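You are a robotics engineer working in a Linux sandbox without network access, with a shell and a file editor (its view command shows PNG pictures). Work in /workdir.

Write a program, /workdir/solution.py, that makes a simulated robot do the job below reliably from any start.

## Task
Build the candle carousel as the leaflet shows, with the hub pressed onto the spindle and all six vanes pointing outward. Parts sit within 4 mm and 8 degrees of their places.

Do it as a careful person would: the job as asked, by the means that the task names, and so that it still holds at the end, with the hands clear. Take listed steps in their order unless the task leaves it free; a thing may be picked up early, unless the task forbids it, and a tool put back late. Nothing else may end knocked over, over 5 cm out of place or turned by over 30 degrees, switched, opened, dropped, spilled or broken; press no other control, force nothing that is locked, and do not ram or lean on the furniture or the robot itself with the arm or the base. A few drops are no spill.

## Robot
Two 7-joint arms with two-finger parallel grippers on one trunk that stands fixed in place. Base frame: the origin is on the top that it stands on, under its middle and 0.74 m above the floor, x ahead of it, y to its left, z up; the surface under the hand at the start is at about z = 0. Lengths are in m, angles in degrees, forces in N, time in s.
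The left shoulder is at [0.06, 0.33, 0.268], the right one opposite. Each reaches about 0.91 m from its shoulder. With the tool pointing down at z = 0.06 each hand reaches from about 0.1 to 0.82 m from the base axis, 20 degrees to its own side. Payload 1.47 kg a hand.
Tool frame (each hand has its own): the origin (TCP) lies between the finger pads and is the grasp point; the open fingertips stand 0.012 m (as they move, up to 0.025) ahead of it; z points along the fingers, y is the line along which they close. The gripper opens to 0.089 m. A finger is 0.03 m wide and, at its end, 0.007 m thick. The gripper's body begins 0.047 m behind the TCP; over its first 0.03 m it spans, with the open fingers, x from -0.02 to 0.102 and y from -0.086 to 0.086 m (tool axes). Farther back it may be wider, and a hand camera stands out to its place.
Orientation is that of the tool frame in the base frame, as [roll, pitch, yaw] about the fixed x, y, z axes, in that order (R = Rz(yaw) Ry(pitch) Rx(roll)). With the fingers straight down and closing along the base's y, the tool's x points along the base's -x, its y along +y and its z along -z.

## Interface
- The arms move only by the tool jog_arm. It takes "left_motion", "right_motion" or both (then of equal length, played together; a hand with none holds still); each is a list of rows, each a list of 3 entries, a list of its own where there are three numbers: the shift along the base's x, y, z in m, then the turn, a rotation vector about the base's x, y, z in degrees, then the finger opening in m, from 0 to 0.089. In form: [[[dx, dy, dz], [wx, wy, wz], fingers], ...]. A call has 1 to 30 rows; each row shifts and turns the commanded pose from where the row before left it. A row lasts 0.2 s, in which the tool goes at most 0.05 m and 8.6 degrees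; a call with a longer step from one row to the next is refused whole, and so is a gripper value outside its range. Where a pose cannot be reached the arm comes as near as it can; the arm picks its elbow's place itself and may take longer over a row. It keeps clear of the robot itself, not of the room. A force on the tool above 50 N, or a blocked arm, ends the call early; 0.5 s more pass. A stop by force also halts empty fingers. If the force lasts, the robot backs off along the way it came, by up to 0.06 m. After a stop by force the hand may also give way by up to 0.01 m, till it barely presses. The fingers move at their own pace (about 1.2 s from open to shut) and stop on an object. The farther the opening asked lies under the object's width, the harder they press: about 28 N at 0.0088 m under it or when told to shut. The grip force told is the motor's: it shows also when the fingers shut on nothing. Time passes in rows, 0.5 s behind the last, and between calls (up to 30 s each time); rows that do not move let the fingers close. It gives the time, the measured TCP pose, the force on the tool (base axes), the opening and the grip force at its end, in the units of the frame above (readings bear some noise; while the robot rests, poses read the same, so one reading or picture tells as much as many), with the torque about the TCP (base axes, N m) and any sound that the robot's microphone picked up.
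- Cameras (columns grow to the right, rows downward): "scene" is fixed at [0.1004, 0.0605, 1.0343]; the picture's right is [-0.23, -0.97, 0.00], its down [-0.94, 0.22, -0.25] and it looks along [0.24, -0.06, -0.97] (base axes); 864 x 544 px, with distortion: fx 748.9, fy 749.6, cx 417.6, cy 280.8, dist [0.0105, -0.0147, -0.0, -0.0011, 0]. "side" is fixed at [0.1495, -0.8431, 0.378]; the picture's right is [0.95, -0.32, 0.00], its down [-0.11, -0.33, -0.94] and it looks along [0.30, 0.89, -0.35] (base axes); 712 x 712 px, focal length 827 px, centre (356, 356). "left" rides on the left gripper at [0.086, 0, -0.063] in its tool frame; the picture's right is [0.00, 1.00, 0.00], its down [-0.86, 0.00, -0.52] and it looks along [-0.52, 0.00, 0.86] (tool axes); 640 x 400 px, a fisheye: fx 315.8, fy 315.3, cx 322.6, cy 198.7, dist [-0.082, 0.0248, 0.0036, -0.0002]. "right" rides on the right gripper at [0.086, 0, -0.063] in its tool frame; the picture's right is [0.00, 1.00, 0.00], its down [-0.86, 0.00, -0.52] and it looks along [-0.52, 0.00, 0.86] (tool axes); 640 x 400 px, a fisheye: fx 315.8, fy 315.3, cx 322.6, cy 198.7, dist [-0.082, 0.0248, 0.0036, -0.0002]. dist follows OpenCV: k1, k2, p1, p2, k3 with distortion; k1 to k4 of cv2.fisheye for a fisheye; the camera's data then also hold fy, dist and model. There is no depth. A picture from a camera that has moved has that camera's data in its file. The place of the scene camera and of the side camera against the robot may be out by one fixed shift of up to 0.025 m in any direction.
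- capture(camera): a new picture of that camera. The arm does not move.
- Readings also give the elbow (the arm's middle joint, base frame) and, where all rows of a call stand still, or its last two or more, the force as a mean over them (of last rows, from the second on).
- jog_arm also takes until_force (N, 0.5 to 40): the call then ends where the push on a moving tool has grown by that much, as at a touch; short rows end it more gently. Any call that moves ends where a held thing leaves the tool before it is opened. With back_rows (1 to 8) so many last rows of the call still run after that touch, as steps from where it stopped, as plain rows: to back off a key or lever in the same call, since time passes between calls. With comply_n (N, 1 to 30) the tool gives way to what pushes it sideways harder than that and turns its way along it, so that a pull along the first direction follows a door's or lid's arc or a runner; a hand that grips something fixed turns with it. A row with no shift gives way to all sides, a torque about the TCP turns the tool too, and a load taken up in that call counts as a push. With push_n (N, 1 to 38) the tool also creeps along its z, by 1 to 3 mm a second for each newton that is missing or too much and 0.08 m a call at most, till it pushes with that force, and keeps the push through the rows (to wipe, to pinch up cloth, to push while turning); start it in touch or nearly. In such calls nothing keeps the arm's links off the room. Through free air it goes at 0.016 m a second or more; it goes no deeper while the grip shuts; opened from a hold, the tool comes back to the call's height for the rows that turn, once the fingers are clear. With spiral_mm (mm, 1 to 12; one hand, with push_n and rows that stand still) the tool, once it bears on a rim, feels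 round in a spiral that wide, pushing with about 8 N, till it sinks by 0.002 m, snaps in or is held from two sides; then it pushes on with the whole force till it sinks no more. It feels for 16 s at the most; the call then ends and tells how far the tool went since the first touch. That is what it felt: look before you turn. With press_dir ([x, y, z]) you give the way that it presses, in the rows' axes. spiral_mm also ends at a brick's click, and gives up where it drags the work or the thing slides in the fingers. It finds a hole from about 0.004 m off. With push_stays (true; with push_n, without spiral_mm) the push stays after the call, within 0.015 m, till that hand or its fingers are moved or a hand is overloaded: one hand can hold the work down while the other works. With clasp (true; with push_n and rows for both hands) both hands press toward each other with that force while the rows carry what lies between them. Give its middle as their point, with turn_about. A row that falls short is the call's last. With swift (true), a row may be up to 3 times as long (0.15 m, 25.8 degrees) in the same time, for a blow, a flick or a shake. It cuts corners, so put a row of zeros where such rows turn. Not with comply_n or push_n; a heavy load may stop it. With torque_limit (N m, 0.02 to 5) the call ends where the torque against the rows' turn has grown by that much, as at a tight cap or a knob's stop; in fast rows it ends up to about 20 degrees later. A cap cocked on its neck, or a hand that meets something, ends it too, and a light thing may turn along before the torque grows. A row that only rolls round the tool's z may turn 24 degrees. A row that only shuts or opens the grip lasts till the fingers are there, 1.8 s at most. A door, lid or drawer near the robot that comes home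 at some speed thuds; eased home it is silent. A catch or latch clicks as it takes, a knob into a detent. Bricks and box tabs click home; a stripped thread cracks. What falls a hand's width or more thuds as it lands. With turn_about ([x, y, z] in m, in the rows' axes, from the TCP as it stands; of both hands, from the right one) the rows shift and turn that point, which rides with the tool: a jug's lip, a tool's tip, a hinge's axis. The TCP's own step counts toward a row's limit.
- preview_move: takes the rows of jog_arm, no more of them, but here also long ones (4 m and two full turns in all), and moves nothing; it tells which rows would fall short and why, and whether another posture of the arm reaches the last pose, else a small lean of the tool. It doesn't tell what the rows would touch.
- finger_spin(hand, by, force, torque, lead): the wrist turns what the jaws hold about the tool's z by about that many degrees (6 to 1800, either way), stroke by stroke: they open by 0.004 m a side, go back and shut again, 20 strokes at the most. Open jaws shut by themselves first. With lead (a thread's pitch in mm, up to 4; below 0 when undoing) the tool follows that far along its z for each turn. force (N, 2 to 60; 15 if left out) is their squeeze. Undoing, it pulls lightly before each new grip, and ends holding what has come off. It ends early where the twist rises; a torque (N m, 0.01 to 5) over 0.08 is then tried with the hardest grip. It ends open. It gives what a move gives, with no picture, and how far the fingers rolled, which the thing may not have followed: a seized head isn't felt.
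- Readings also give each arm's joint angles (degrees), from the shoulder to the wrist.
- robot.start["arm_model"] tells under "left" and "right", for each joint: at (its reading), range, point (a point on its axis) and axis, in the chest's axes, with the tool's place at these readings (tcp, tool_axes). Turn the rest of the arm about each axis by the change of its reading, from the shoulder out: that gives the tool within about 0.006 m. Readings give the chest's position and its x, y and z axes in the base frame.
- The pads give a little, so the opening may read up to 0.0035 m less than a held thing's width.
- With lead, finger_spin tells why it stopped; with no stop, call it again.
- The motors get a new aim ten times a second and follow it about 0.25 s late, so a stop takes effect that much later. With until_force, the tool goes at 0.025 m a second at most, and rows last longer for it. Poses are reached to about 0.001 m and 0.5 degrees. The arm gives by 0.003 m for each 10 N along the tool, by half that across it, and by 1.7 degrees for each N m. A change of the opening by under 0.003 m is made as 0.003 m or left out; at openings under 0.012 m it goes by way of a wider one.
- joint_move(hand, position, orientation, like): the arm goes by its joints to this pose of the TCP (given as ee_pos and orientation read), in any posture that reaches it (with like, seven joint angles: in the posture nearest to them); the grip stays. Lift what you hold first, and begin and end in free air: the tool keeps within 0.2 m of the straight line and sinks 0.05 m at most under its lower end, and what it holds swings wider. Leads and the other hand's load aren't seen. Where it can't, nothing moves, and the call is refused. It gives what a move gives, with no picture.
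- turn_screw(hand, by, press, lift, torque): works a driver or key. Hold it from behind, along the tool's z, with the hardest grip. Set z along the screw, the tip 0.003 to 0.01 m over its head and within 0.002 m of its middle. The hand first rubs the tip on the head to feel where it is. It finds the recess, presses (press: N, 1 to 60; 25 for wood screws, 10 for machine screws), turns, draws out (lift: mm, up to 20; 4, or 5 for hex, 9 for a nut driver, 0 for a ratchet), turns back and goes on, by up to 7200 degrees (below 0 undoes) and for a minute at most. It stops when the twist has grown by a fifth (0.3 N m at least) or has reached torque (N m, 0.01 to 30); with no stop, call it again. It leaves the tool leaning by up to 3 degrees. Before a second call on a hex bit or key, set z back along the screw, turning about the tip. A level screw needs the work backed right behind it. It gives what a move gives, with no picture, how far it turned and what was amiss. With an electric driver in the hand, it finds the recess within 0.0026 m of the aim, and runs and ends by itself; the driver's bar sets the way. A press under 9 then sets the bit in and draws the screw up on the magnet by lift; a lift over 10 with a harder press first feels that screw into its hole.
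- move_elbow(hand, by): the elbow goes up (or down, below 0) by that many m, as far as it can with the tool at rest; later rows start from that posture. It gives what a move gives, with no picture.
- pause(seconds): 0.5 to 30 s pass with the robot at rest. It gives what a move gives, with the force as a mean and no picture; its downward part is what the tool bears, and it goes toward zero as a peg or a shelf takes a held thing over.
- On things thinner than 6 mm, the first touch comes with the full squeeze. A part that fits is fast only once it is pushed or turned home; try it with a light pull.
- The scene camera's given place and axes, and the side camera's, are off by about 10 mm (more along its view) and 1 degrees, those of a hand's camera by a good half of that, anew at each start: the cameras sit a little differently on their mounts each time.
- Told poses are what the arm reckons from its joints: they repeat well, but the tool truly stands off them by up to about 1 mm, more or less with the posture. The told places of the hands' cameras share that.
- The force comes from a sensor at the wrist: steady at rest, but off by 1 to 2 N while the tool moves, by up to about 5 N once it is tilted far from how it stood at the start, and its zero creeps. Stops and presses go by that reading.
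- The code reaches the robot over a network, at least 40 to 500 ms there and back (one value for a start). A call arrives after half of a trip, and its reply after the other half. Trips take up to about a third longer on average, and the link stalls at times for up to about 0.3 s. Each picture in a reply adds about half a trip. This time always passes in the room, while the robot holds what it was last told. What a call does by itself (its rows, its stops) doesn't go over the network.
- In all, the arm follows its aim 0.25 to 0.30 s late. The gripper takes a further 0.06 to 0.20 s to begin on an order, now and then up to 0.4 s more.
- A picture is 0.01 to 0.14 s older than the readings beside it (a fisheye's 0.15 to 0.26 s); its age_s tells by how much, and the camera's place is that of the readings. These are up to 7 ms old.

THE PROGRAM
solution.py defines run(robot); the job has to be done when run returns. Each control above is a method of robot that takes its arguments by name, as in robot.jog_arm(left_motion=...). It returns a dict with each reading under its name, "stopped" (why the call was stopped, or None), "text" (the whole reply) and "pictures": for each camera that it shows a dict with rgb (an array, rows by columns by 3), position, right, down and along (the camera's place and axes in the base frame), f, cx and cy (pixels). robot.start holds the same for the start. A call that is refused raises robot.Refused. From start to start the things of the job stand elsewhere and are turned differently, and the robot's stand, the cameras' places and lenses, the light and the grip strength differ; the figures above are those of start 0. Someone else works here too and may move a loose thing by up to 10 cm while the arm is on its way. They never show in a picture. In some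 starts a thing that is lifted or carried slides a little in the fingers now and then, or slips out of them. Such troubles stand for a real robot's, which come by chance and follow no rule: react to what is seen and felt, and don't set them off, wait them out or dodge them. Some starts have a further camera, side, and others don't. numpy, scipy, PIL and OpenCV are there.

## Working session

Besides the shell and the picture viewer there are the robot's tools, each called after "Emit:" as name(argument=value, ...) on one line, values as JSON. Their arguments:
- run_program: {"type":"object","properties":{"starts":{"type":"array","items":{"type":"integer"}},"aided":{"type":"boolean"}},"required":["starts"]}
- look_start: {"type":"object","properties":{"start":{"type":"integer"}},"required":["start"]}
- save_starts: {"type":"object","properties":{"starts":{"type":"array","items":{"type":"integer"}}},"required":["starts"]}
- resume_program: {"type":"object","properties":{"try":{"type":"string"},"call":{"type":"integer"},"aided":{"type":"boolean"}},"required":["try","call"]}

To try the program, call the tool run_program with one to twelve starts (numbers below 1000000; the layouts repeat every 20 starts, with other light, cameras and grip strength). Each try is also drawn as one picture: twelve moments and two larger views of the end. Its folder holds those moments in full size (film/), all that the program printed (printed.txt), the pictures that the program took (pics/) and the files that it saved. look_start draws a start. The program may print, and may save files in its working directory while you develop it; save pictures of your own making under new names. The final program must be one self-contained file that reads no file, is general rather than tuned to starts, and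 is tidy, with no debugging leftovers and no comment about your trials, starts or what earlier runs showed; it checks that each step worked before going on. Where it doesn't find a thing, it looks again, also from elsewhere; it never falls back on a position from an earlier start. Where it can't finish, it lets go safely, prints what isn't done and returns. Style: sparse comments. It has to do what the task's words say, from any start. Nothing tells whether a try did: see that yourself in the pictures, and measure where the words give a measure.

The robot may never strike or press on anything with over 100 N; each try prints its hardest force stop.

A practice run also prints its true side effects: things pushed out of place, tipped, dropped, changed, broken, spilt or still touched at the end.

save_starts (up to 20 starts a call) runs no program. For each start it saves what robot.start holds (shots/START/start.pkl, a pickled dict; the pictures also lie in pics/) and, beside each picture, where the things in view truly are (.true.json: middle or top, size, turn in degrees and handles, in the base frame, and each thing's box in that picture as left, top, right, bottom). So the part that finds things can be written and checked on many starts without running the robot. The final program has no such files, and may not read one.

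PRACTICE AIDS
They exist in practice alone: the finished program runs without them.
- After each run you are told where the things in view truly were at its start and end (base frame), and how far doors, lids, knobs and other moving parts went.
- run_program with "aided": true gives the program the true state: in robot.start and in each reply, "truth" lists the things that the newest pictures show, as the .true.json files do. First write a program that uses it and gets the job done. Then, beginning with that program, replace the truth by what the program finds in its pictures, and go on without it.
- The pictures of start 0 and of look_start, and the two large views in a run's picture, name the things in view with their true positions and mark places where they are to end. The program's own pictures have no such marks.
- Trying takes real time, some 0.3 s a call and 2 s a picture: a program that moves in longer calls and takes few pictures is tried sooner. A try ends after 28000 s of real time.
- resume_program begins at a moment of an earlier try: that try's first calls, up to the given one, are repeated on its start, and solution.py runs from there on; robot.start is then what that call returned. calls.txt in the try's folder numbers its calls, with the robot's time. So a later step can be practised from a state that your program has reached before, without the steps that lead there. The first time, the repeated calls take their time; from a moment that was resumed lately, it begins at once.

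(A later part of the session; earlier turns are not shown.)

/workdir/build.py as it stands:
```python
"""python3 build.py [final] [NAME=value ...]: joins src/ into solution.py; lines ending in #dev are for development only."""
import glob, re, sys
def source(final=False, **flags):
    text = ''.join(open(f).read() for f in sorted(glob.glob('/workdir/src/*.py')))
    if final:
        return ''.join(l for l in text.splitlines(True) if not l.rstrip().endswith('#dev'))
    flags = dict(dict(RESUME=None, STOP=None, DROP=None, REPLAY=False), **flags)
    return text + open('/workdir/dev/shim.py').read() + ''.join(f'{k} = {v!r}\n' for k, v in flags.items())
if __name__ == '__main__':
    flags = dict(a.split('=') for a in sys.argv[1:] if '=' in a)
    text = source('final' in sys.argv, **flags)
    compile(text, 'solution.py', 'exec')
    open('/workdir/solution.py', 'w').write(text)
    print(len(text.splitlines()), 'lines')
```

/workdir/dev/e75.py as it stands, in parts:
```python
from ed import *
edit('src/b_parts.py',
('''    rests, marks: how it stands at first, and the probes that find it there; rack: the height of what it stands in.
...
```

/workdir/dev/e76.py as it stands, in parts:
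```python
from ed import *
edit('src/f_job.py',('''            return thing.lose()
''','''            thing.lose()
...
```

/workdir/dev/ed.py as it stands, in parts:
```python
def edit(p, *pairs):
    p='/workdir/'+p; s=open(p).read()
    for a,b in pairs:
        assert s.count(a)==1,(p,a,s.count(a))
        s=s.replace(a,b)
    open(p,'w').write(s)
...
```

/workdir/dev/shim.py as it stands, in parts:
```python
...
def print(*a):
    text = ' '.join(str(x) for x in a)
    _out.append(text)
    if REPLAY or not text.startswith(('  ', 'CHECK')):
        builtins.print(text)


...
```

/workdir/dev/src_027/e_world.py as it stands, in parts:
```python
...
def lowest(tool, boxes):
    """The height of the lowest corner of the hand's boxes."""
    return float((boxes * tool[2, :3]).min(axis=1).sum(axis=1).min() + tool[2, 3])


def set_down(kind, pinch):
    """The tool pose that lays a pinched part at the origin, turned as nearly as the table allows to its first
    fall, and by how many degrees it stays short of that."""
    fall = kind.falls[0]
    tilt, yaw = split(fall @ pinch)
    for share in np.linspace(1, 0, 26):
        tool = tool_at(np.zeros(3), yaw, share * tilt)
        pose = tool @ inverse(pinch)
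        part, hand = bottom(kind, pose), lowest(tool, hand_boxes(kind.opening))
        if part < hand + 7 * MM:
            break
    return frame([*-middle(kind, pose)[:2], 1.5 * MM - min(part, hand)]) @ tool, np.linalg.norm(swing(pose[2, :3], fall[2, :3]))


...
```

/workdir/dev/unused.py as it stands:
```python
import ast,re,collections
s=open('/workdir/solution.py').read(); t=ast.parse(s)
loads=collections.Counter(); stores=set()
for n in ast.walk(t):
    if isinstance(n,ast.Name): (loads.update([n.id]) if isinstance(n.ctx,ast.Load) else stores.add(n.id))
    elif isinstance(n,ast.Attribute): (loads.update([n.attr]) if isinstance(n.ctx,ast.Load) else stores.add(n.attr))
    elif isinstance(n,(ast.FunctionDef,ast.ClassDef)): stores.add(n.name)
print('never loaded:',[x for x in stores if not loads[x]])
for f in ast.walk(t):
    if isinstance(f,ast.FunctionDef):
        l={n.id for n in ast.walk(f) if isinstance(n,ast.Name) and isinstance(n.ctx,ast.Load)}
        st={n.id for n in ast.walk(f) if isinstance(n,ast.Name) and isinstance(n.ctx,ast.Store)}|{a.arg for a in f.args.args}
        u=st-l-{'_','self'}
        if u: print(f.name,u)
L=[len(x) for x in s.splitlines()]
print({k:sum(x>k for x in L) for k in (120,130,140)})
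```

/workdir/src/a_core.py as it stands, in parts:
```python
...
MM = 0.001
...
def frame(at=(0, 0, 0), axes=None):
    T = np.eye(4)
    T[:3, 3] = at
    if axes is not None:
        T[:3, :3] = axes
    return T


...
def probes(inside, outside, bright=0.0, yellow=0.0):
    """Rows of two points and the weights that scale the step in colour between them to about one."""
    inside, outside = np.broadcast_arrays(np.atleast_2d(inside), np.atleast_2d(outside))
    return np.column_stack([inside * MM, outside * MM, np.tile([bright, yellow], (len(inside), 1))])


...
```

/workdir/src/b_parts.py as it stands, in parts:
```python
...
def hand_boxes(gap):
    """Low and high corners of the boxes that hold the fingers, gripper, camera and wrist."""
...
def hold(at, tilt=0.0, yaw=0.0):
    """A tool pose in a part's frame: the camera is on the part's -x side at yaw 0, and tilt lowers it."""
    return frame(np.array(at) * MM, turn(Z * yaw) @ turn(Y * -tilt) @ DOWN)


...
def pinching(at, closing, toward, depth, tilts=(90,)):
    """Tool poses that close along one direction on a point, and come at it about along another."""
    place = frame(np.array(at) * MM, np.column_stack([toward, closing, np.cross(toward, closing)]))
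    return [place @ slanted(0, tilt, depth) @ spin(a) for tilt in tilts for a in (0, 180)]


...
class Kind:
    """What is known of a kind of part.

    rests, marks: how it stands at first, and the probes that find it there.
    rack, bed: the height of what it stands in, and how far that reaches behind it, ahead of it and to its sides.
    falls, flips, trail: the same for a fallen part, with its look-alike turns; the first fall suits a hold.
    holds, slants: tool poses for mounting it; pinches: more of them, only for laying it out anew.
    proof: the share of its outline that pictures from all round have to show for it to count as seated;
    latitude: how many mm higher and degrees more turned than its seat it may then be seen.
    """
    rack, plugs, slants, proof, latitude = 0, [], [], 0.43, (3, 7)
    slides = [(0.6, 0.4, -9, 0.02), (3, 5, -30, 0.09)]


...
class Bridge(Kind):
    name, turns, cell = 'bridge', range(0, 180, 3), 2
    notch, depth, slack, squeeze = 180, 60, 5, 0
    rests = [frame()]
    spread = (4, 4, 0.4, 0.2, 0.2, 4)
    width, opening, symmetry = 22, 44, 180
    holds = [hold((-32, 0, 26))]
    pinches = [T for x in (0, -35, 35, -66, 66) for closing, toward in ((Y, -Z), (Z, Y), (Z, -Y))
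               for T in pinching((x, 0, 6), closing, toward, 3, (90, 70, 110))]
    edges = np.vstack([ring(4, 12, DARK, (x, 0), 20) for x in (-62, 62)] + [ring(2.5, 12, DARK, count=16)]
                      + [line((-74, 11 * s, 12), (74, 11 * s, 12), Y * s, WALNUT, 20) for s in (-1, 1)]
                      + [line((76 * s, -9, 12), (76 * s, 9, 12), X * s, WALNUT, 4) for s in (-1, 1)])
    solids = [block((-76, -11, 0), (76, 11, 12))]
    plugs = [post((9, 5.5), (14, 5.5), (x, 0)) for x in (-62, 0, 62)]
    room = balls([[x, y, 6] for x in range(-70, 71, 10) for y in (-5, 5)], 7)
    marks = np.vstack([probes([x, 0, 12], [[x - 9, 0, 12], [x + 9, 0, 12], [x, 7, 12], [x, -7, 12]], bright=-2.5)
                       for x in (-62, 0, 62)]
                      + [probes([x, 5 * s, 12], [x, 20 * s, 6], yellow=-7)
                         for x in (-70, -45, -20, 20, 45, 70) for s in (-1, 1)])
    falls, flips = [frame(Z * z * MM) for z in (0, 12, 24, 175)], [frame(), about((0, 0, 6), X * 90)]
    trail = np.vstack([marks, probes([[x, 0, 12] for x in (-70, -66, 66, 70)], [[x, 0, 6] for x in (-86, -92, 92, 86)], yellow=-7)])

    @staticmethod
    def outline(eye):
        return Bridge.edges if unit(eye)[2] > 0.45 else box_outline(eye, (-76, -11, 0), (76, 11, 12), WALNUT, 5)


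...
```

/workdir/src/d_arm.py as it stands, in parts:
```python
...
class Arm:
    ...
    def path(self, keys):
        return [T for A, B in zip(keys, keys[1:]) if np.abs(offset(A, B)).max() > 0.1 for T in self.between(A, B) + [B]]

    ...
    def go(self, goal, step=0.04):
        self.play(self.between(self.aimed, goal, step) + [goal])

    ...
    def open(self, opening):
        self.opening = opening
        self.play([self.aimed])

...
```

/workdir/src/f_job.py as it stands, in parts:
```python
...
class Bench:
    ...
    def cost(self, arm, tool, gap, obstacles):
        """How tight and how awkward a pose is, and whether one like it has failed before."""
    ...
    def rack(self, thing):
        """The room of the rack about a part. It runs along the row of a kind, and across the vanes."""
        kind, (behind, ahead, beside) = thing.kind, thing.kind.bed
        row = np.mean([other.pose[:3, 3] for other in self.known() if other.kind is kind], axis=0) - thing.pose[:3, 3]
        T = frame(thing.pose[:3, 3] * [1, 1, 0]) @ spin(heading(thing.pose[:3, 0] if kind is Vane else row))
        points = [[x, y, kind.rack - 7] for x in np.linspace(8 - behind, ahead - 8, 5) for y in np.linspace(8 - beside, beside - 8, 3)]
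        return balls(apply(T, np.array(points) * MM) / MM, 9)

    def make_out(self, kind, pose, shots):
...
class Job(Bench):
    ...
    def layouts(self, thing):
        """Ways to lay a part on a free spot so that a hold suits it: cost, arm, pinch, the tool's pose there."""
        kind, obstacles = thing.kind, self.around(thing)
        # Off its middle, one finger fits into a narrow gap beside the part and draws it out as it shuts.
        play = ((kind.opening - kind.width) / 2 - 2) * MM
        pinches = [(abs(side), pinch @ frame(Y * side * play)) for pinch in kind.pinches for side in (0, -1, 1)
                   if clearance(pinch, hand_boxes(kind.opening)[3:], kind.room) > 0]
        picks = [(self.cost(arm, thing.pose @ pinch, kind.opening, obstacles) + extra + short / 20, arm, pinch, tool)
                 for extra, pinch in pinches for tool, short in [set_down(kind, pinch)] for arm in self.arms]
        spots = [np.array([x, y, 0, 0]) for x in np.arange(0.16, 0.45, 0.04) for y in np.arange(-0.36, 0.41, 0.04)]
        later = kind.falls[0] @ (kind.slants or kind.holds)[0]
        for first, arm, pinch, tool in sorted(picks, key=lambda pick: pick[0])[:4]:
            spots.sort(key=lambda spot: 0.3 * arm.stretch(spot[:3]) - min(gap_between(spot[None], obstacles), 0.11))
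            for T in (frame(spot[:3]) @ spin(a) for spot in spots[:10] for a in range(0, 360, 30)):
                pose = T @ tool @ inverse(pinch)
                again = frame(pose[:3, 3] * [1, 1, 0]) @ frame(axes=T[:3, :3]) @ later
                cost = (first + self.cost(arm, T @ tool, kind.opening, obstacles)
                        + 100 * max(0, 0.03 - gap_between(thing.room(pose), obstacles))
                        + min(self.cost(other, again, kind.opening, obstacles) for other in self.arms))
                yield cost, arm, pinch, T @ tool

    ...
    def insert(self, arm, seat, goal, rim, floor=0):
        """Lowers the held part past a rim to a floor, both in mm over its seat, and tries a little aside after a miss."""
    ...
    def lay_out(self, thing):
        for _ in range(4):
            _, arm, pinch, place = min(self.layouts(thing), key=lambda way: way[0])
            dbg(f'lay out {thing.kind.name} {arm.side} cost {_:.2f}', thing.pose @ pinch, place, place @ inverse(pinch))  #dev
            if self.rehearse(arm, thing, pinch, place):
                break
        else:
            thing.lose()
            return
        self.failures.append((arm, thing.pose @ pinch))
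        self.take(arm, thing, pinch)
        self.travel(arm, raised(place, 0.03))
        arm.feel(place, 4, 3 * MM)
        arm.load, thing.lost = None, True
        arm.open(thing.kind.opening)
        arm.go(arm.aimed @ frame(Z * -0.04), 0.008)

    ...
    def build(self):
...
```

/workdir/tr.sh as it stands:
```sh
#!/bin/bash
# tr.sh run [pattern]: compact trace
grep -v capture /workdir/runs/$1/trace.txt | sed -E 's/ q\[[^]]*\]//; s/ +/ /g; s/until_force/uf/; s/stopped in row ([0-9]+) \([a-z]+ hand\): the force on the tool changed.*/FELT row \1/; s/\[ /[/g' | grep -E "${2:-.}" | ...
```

```bash
cd /workdir/dev; cat > e90.py <<'EOF'
from ed import *
edit('src/b_parts.py',
 ("""    holds, slants: tool poses for mounting it; pinches: more of them, only for laying it out anew.
""", """    holds, slants: tool poses for mounting it; pinches: more of them, only for laying it out anew;
    drop, spare: how far it may then fall, and by how much less than usual the fingers open.
"""),
 ("""    rack, plugs, slants, proof, latitude = 0, [], [], 0.43, (3, 7)
""", """    rack, plugs, slants, proof, latitude, drop, spare = 0, [], [], 0.43, (3, 7), 7, 0
"""),
 ("""    width, opening, symmetry = 22, 44, 180
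    holds = [hold((-32, 0, 26))]
    pinches = [T for x in (0, -35, 35, -66, 66) for closing, toward in ((Y, -Z), (Z, Y), (Z, -Y))
               for T in pinching((x, 0, 6), closing, toward, 3, (90, 70, 110))]
""", """    width, opening, symmetry, drop, spare = 22, 44, 180, 2, 17
    holds = [hold((-32, 0, 26))]
    pinches = [T for x in (0, -35, 35, -66, 66) for way in ((Y, -Z, 3, (90, 70, 110)), (Z, Y, -4), (Z, -Y, -4))
               for T in pinching((x, 0, 6), *way)]
"""))
edit('src/e_world.py',
 ("""lowest(tool, hand_boxes(kind.opening))
        if part < hand + 7 * MM:""", """lowest(tool, hand_boxes(kind.opening - kind.spare))
        if part < hand + kind.drop * MM:"""))
edit('src/f_job.py',
 ("""cost = (first + self.cost(arm, T @ tool, kind.opening, obstacles)""", """cost = (first + self.cost(arm, T @ tool, kind.opening - kind.spare, obstacles)"""),
 ("""        arm.open(thing.kind.opening)
        arm.go(arm.aimed @ frame(Z * -0.04), 0.008)""", """        arm.open(thing.kind.opening - thing.kind.spare)
        arm.go(arm.aimed @ frame(Z * -0.04), 0.008)"""),
 ("""        points = [[x, y, kind.rack - 7] for x in np.linspace(8 - behind, ahead - 8, 5) for y in np.linspace(8 - beside, beside - 8, 3)]
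""", """        points = [[x, y, kind.rack - 7] for x in np.linspace(8 - behind, ahead - 8, 5)
                  for y in np.linspace(8 - beside, beside - 8, 3)]
"""))
edit('src/b_parts.py',
 ("""    trail = np.vstack([marks, probes([[x, 0, 12] for x in (-70, -66, 66, 70)], [[x, 0, 6] for x in (-86, -92, 92, 86)], yellow=-7)])
""", """    trail = np.vstack([marks, probes([[x, 0, 12] for x in (-70, -66, 66, 70)],
                                     [[x, 0, 6] for x in (-86, -92, 92, 86)], yellow=-7)])
"""))
EOF
PYTHONPATH=. python3 e90.py; cat t27.py; cd ..; python3 - <<'EOF'
import sys; sys.path.insert(0,'/workdir')
import build
g={}; exec(compile(build.source(True),'s','exec'),g)
import numpy as np
np.set_printoptions(precision=1,suppress=True)
B=g['Bridge']
for p in B.pinches[:10]:
    t,short=g['set_down'](B,p); pose=t@g['inverse'](p)
    corners=np.array([[x,y,z] for x in(-76,76) for y in(-11,11) for z in (0,12)])*1e-3
    print(round(short,1), g['split'](t)[0], 'low corner',g['apply'](pose,corners)[:,2].min()*1e3, 'hand', g['lowest'](t,g['hand_boxes'](27))*1e3)
EOF
```

```text
"""Plan from a saved state: python3 t27.py run [state]"""
from plan import *
import time
g['dbg']=lambda *a:None
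for run in sys.argv[1:]:
    run,_,n=run.partition(':'); st=sorted((int(f.split('_')[-1][:-4]),f) for f in glob.glob(f'/workdir/runs/{run}/state_*.pkl')); st=[s for s in st if not n or s[0]<=int(n)][-1]
    job=Job(Replay(run)); restore(job,st[1]); job.racks=layout(0).racks
    for a in job.arms: a.reading=a.aim=a.home; a.reaches=lambda keys: True
    job.use=lambda arm: None
    t0=time.time(); cost,thing,seat,arm,h,turned=job.choose(job.due()); K=thing.kind
    print(run,st[0],K.name,f'direct {arm.side} {cost:.1f} pick {job.cost(arm,thing.pose@h,K.opening,job.around(thing)):.1f} tilt {np.linalg.norm(split(thing.pose@h)[0]):.0f} {time.time()-t0:.0f}s',end=' | ')
    for _ in range(2):
        cost,arm,pinch,place=min(job.layouts(thing),key=lambda w:w[0]); P=place@inverse(pinch); ok=job.rehearse(arm,thing,pinch,place)
        print(f'lay {arm.side} {cost:.1f} pinch {[i for i,p in enumerate(K.pinches) if p is pinch]} tilt {np.linalg.norm(split(thing.pose@pinch)[0]):.0f}->{np.linalg.norm(split(place)[0]):.0f} lean {np.linalg.norm(swing(P[:3,2],Z)):.0f}',np.round(middle(K,P)[:2],2),ok,f'{time.time()-t0:.0f}s')
        if ok: break
0.0 [ 0. -0.  0.] low corner 2.500000000000001 hand 4.288311754568587
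0.0 [ 0. -0.  0.] low corner 2.500000000000001 hand 4.288311754568587
0.0 [ 0. 20. -0.] low corner 2.5000000000000013 hand 4.361385497075075
0.0 [ 0. 20. -0.] low corner 2.5000000000000013 hand 4.361385497075071
0.0 [  0. -20.   0.] low corner 2.5000000000000004 hand 4.361385497075071
0.0 [  0. -20.   0.] low corner 2.5000000000000004 hand 4.361385497075071
46.8 [43.2  0.  -0. ] low corner 1.374686341779608 hand 1.5000000000000013
46.8 [43.2  0.  -0. ] low corner 1.374686341779608 hand 1.5000000000000013
46.8 [-43.2  -0.    0. ] low corner 1.3746863417796011 hand 1.5000000000000013
46.8 [-43.2  -0.    0. ] low corner 1.374686341779603 hand 1.5000000000000013
```

```bash
cd /workdir; python3 build.py RESUME=/workdir/runs/032_start166/state_117.pkl STOP=4
```

```text
2035 lines
```

Emit:
resume_program(try="032_start166", call=137, aided=true)

```text
start 166: the program ran to its end; ended at 1209 s after 508 calls; force stops 0; side effects: none; picture: runs/036_start166/film.png
truly, at the start (base frame, m): carousel base middle [0.317, -0.017, 0.02], turned -99.0 degrees; pillar middle [0.44, 0.385, 0.094], turned -90.0 degrees; pillar middle [0.44, 0.335, 0.094], turned -90.0 degrees; beeswax taper middle [0.44, 0.28, 0.044], turned -90.0 degrees; beeswax taper middle [0.44, 0.238, 0.044], turned -90.0 degrees; beeswax taper middle [0.44, 0.196, 0.044], turned -90.0 degrees; beeswax taper middle [0.44, 0.154, 0.044], turned -90.0 degrees; tree spindle middle [0.295, 0.35, 0.114], turned -90.0 degrees; top bridge middle [0.235, 0.201, 0.006], turned -31.0 degrees; vane middle [0.273, -0.206, 0.026], turned -90.0 degrees; vane middle [0.335, -0.206, 0.026], turned -90.0 degrees; vane middle [0.397, -0.206, 0.026], turned -90.0 degrees; vane middle [0.273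, -0.348, 0.026], turned -90.0 degrees; vane middle [0.335, -0.348, 0.026], turned -90.0 degrees; vane middle [0.397, -0.348, 0.026], turned -90.0 degrees; vane hub middle [0.131, 0.059, 0.021], turned -91.0 degrees
truly, at the end (base frame, m): carousel base middle [0.317, -0.017, 0.02], turned -99.0 degrees; pillar middle [0.327, 0.045, 0.096], turned -144.0 degrees; pillar middle [0.307, -0.078, 0.096], turned -144.0 degrees; beeswax taper middle [0.269, 0.049, 0.062], turned -178.0 degrees; beeswax taper middle [0.25, -0.065, 0.062], turned 141.0 degrees; beeswax taper middle [0.365, -0.083, 0.062], turned -174.0 degrees; beeswax taper middle [0.384, 0.031, 0.062], turned -39.0 degrees; tree spindle middle [0.317, -0.017, 0.116], turned -141.0 degrees; top bridge middle [0.317, -0.017, 0.172], turned -99.0 degrees; vane middle [0.327, 0.048, 0.225], turned 82.0 degrees; vane middle [0.258, -0.041, 0.225], turned -158.0 degrees; vane middle [0.369, -0.056, 0.225], turned -38.0 degrees; vane middle [0.378, 0.008, 0.224], turned 22.0 degrees; vane middle [0.309, -0.081, 0.225], turned -98.0 degrees; vane middle [0.267, 0.024, 0.225], turned 142.0 degrees; vane hub middle [0.318, -0.016, 0.223], turned -98.0 degrees
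Setback: the bridge is not where it was
Setback: no hand could bring the bridge to its place as it lay
Setback: stopped in row 6 (right hand): the held thing left the tool; the commanded pose is now the measured one
The carousel is built.
calls 625 pics 113 wall 788 cpu 63
```

```bash
cd /workdir; W=230 ./tr.sh 036_start166 'lay out|Setback|tracked|plan bridge|slid|held thing' | head -20
```

```text
 plan bridge right cost 0.77 [262.16 183.64 26.1 ] yaw -30.9 lean [0.04 0.05] [321.39 14.81 192.12] yaw 80.9 lean [0.03 0.01]
Setback: the bridge is not where it was
 tracked bridge: score 0.69 n 180 x [0.09 -0.02 0.07 0.05 0.09 -0.04] [318.44 159.69 12.81] yaw -35.6 lean [72.89 -52.11] TRUE[-0. -0.2 1.8] yaw -36.0 tilt 90
 plan bridge left cost 173.00 [277.3 157.16 13.4 ] yaw 144.4 lean [72.89 -52.11] [310.97 -48.41 192.06] yaw -99.2 lean [-0.08 0.02]
 lay out bridge left cost 2.43 [286.88 175.12 40.29] yaw -35.6 lean [0.11 0.83] [222.86 195. 33.18] yaw -90.0 lean [0. 43.2] [208.75 160. 9.39] yaw -90.0 lean [-0. -46.8]
Setback: no hand could bring the bridge to its place as it lay
 plan bridge right cost 0.84 [184.9 188.57 26.01] yaw 103.8 lean [-0.04 0.01] [321.09 14.92 191.97] yaw 80.8 lean [-0.1 0.01]
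 #260 t545 jog r 19r p[235.4 163.7 202.4] o[-179.9 -0.4 103.3] F[-0.3 -0.2 -0.5] gap 0.0/18 e0.54 heard: thud stopped in row 6 (right hand): the held thing left the tool; the commanded pose is now the measured one
Setback: stopped in row 6 (right hand): the held thing left the tool; the commanded pose is now the measured one
 plan bridge right cost 1.16 [159.86 146.57 25.76] yaw -52.8 lean [-0. 0.04] [310.9 -48.55 191.68] yaw -99.2 lean [-0.09 0.06]
 slid hub: score 0.73 n 73 x [-0.41 -0. 5.05 -0.67 0.04 0.3 ] TRUE[-1.1 0.3 -0.3] yaw -99.0 tilt 1
 slid vane: score 0.84 n 36 x [-0.02 -0.08 1.14 -0.17 2.6 -0.11] TRUE[-0.6 -0.3 1.3] yaw 82.0 tilt 4
```

```bash
cd /workdir; W=230 ./tr.sh 036_start166 | grep -n -B14 -A2 '#260 ' | cut -c1-220; W=200 ./tr.sh 032_start166 'slid|held thing|Setback' | head
```

```text
100- #242 t514 jog l 14r p[391.1 480.6 359.3] o[-180. 0.1 -50. ] F[0.3 -0.2 -0.3] gap 88.8/0 e0.55 
101- #246 t520 jog r 14r p[318.7 0.2 292.8] o[-179.9 20.2 80. ] F[0. -0.2 -0.4] gap 70.0/0 e0.52 
102- #249 t524 jog r 14r p[334.5 -21.2 293.9] o[179.8 20. -10. ] F[-0.2 -0.2 -0.4] gap 70.0/0 e0.50 
103- base: score 0.89 n 241 x [-0.11 0.33 -0.11 0.02 0.03 -0.17] [315.83 -16.66 -0.11] yaw 80.6 lean [0.02 0.03] TRUE[-1.2 0.3 -0.1] yaw -99.0 tilt 0
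104- seated spindle: score 0.71 n 148 x [-0.19 -0.34 1.03 -0.22 -0.27 0. ] [315.64 -17.01 6.92] yaw -53.9 lean [-0.2 -0.23] [-0.19 -0.34 1.03 -0.22 -0.27 0. ] TRUE[-1.8 0.4 0.9] yaw -141.0 tilt 0
105- seated pillar: score 0.76 n 112 x [-0.07 -0.06 -0.14 0.03 0.14 0. ] [305.66 -77.9 6.74] yaw -54.7 lean [0.05 0.17] [-0.07 -0.06 -0.14 0.03 0.14 0. ] TRUE[-1.1 0. -0.8] yaw -144.0 tilt 0
106- seated pillar: score 0.67 n 93 x [0.16 0.26 0.07 -0. 0.18 0. ] [326.08 44.77 6.98] yaw -54.5 lean [0.02 0.21] [0.16 0.26 0.07 -0. 0.18 0. ] TRUE[-0.6 -0.3 -0.5] yaw -144.0 tilt 0
107- #252 t532 jog r 22r p[185.2 187.1 80.3] o[180. -0.1 47.7] F[0. 0. -0.5] gap 44.0/0 e0.51 
108- bridge: score 0.75 n 73 x [-0.3 0.96 -1.04 0.17 0.03 -0.31] [192.2 158.43 -1.04] yaw 103.5 lean [0.17 0.03] TRUE[-0.8 0.4 -1. ] yaw -76.0 tilt 180
109- #254 t535 jog r 8r p[185.4 188.7 64.8] o[-180. -0.2 103.3] F[0.1 -0.1 -0.5] gap 44.0/0 e0.49 
110- #255 t538 jog r 9r {'uf': 8} p[185.2 188.6 25.4] o[-180. -0.2 103.2] F[-0.4 0. 0. ] gap 44.0/0 e0.48 
111- bridge: score 0.81 n 142 x [-0.05 0.03 -1.03 0. -0.01 0.19] [192.15 158.46 -1.03] yaw 103.6 lean [0. -0.01] TRUE[-0.8 0.5 -1. ] yaw -76.0 tilt 180
112- #257 t540 jog r 1r p[185.1 188.3 25.2] o[-180. -0.2 103.2] F[-0.3 -0.3 0. ] gap 22.0/26 e0.48 
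113- #258 t542 jog r 4r p[185.5 188.9 54.9] o[-180. -0.2 103.2] F[0. 0.2 -0.7] gap 22.0/26 e0.49 
114: #260 t545 jog r 19r p[235.4 163.7 202.4] o[-179.9 -0.4 103.3] F[-0.3 -0.2 -0.5] gap 0.0/18 e0.54 heard: thud stopped in row 6 (right hand): the held thing left the tool; the commanded pose is now the measured one
115-Setback: stopped in row 6 (right hand): the held thing left the tool; the commanded pose is now the measured one
116- #262 t550 jog r 1r p[235.5 163.8 202.3] o[180. -0.2 103.2] F[-0.3 -0.4 -0.5] gap 16.0/0 e0.54 
 slid spindle: score 0.82 n 61 x [0.29 -0.03 3.95 0.03 -0.4 0. ] TRUE[0. 0.2 -1.4] yaw -142.0 tilt 0
Setback: DEV DROP bridge
Setback: a bridge is not in sight
Setback: a bridge is not in sight
Setback: a bridge is not in sight
Setback: a bridge is not in sight
Setback: a bridge is not in sight
Setback: no hand could bring the bridge to its place as it lay
Setback: no hand could bring the bridge to its place as it lay
Setback: no hand could bring the bridge to its place as it lay
```

```bash
cd /workdir; python3 build.py final; python3 dev/unused.py; grep -nE 'dbg|RESUME|DROP|#dev|checkpoint|open\(.*(w|r)b|pickle|truth' solution.py; sed -n 1,30p solution.py; grep -n '#' solution.py | cut -c1-170; awk 'length>130{print FILENAME": "FNR": "length}' solution.py; python3 -m pyflakes solution.py 2>&1 | head
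```

```text
1842 lines
never loaded: ['_', 'run']
outline {'eye'}
{120: 34, 130: 0, 140: 0}
"""Builds the candle carousel: pillars, tree spindle, bridge, tapers, hub and vanes, in the leaflet's order."""
import collections
import contextlib
import copy

import cv2
import numpy as np
from scipy.spatial.transform import Rotation

MM = 0.001
X, Y, Z = np.eye(3)


# ---------------------------------------------------------------- geometry

def frame(at=(0, 0, 0), axes=None):
    T = np.eye(4)
    T[:3, 3] = at
    if axes is not None:
        T[:3, :3] = axes
    return T


def turn(vector):
    """Rotation matrix of a rotation vector in degrees."""
    return cv2.Rodrigues(np.radians(np.asarray(vector, float)))[0]


def turn_of(axes):
    return Rotation.from_matrix(axes).as_rotvec(degrees=True)
14:# ---------------------------------------------------------------- geometry
95:# ---------------------------------------------------------------- shapes (given in mm)
96:# An outline has rows of: point, step along the edge, outward direction, tone.
97:# A tone weighs how the inside differs from the outside: brighter, yellower, or either way in brightness.
156:# A solid is convex and has rows of a normal and an offset, with normal . p + offset <= 0 inside.
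206:# ---------------------------------------------------------------- the hand and the parts
488:# ---------------------------------------------------------------- pictures
597:        # The last unknown lets all edges lie a little out or in, as blur and shading make them.
714:# ---------------------------------------------------------------- the arms
843:        # The arm rests a little off its aim each time, so only part of a small miss is corrected.
897:# ---------------------------------------------------------------- what is on the table
900:# The trunk with its foot, the arms' columns and the far side of the table, where the leaflet stands.
1072:# ---------------------------------------------------------------- moving about and looking
1288:                        # Pillars that stand in it hide which way it faces, so it is taken to have turned least.
1358:# ---------------------------------------------------------------- the job
1403:    # ------------------------------------------------------------ planning
1409:            # The right hand cannot turn to point straight away from its shoulder, so that way goes between two sockets.
1432:            # The wheel will overhang the nearest vanes, so they go first, to another side. A one-sided wheel tips the frame.
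1470:        # Off its middle, one finger fits into a narrow gap beside the part and draws it out as it shuts.
1488:    # ------------------------------------------------------------ handling
1497:        # A first look from one side gives the depth that the look along the fingers cannot.
1620:            # A hidden tip leaves the height open, so the seated pose stands unless it fits clearly worse.
1694:    # ------------------------------------------------------------ the whole job
python3.13: No module named pyflakes
```

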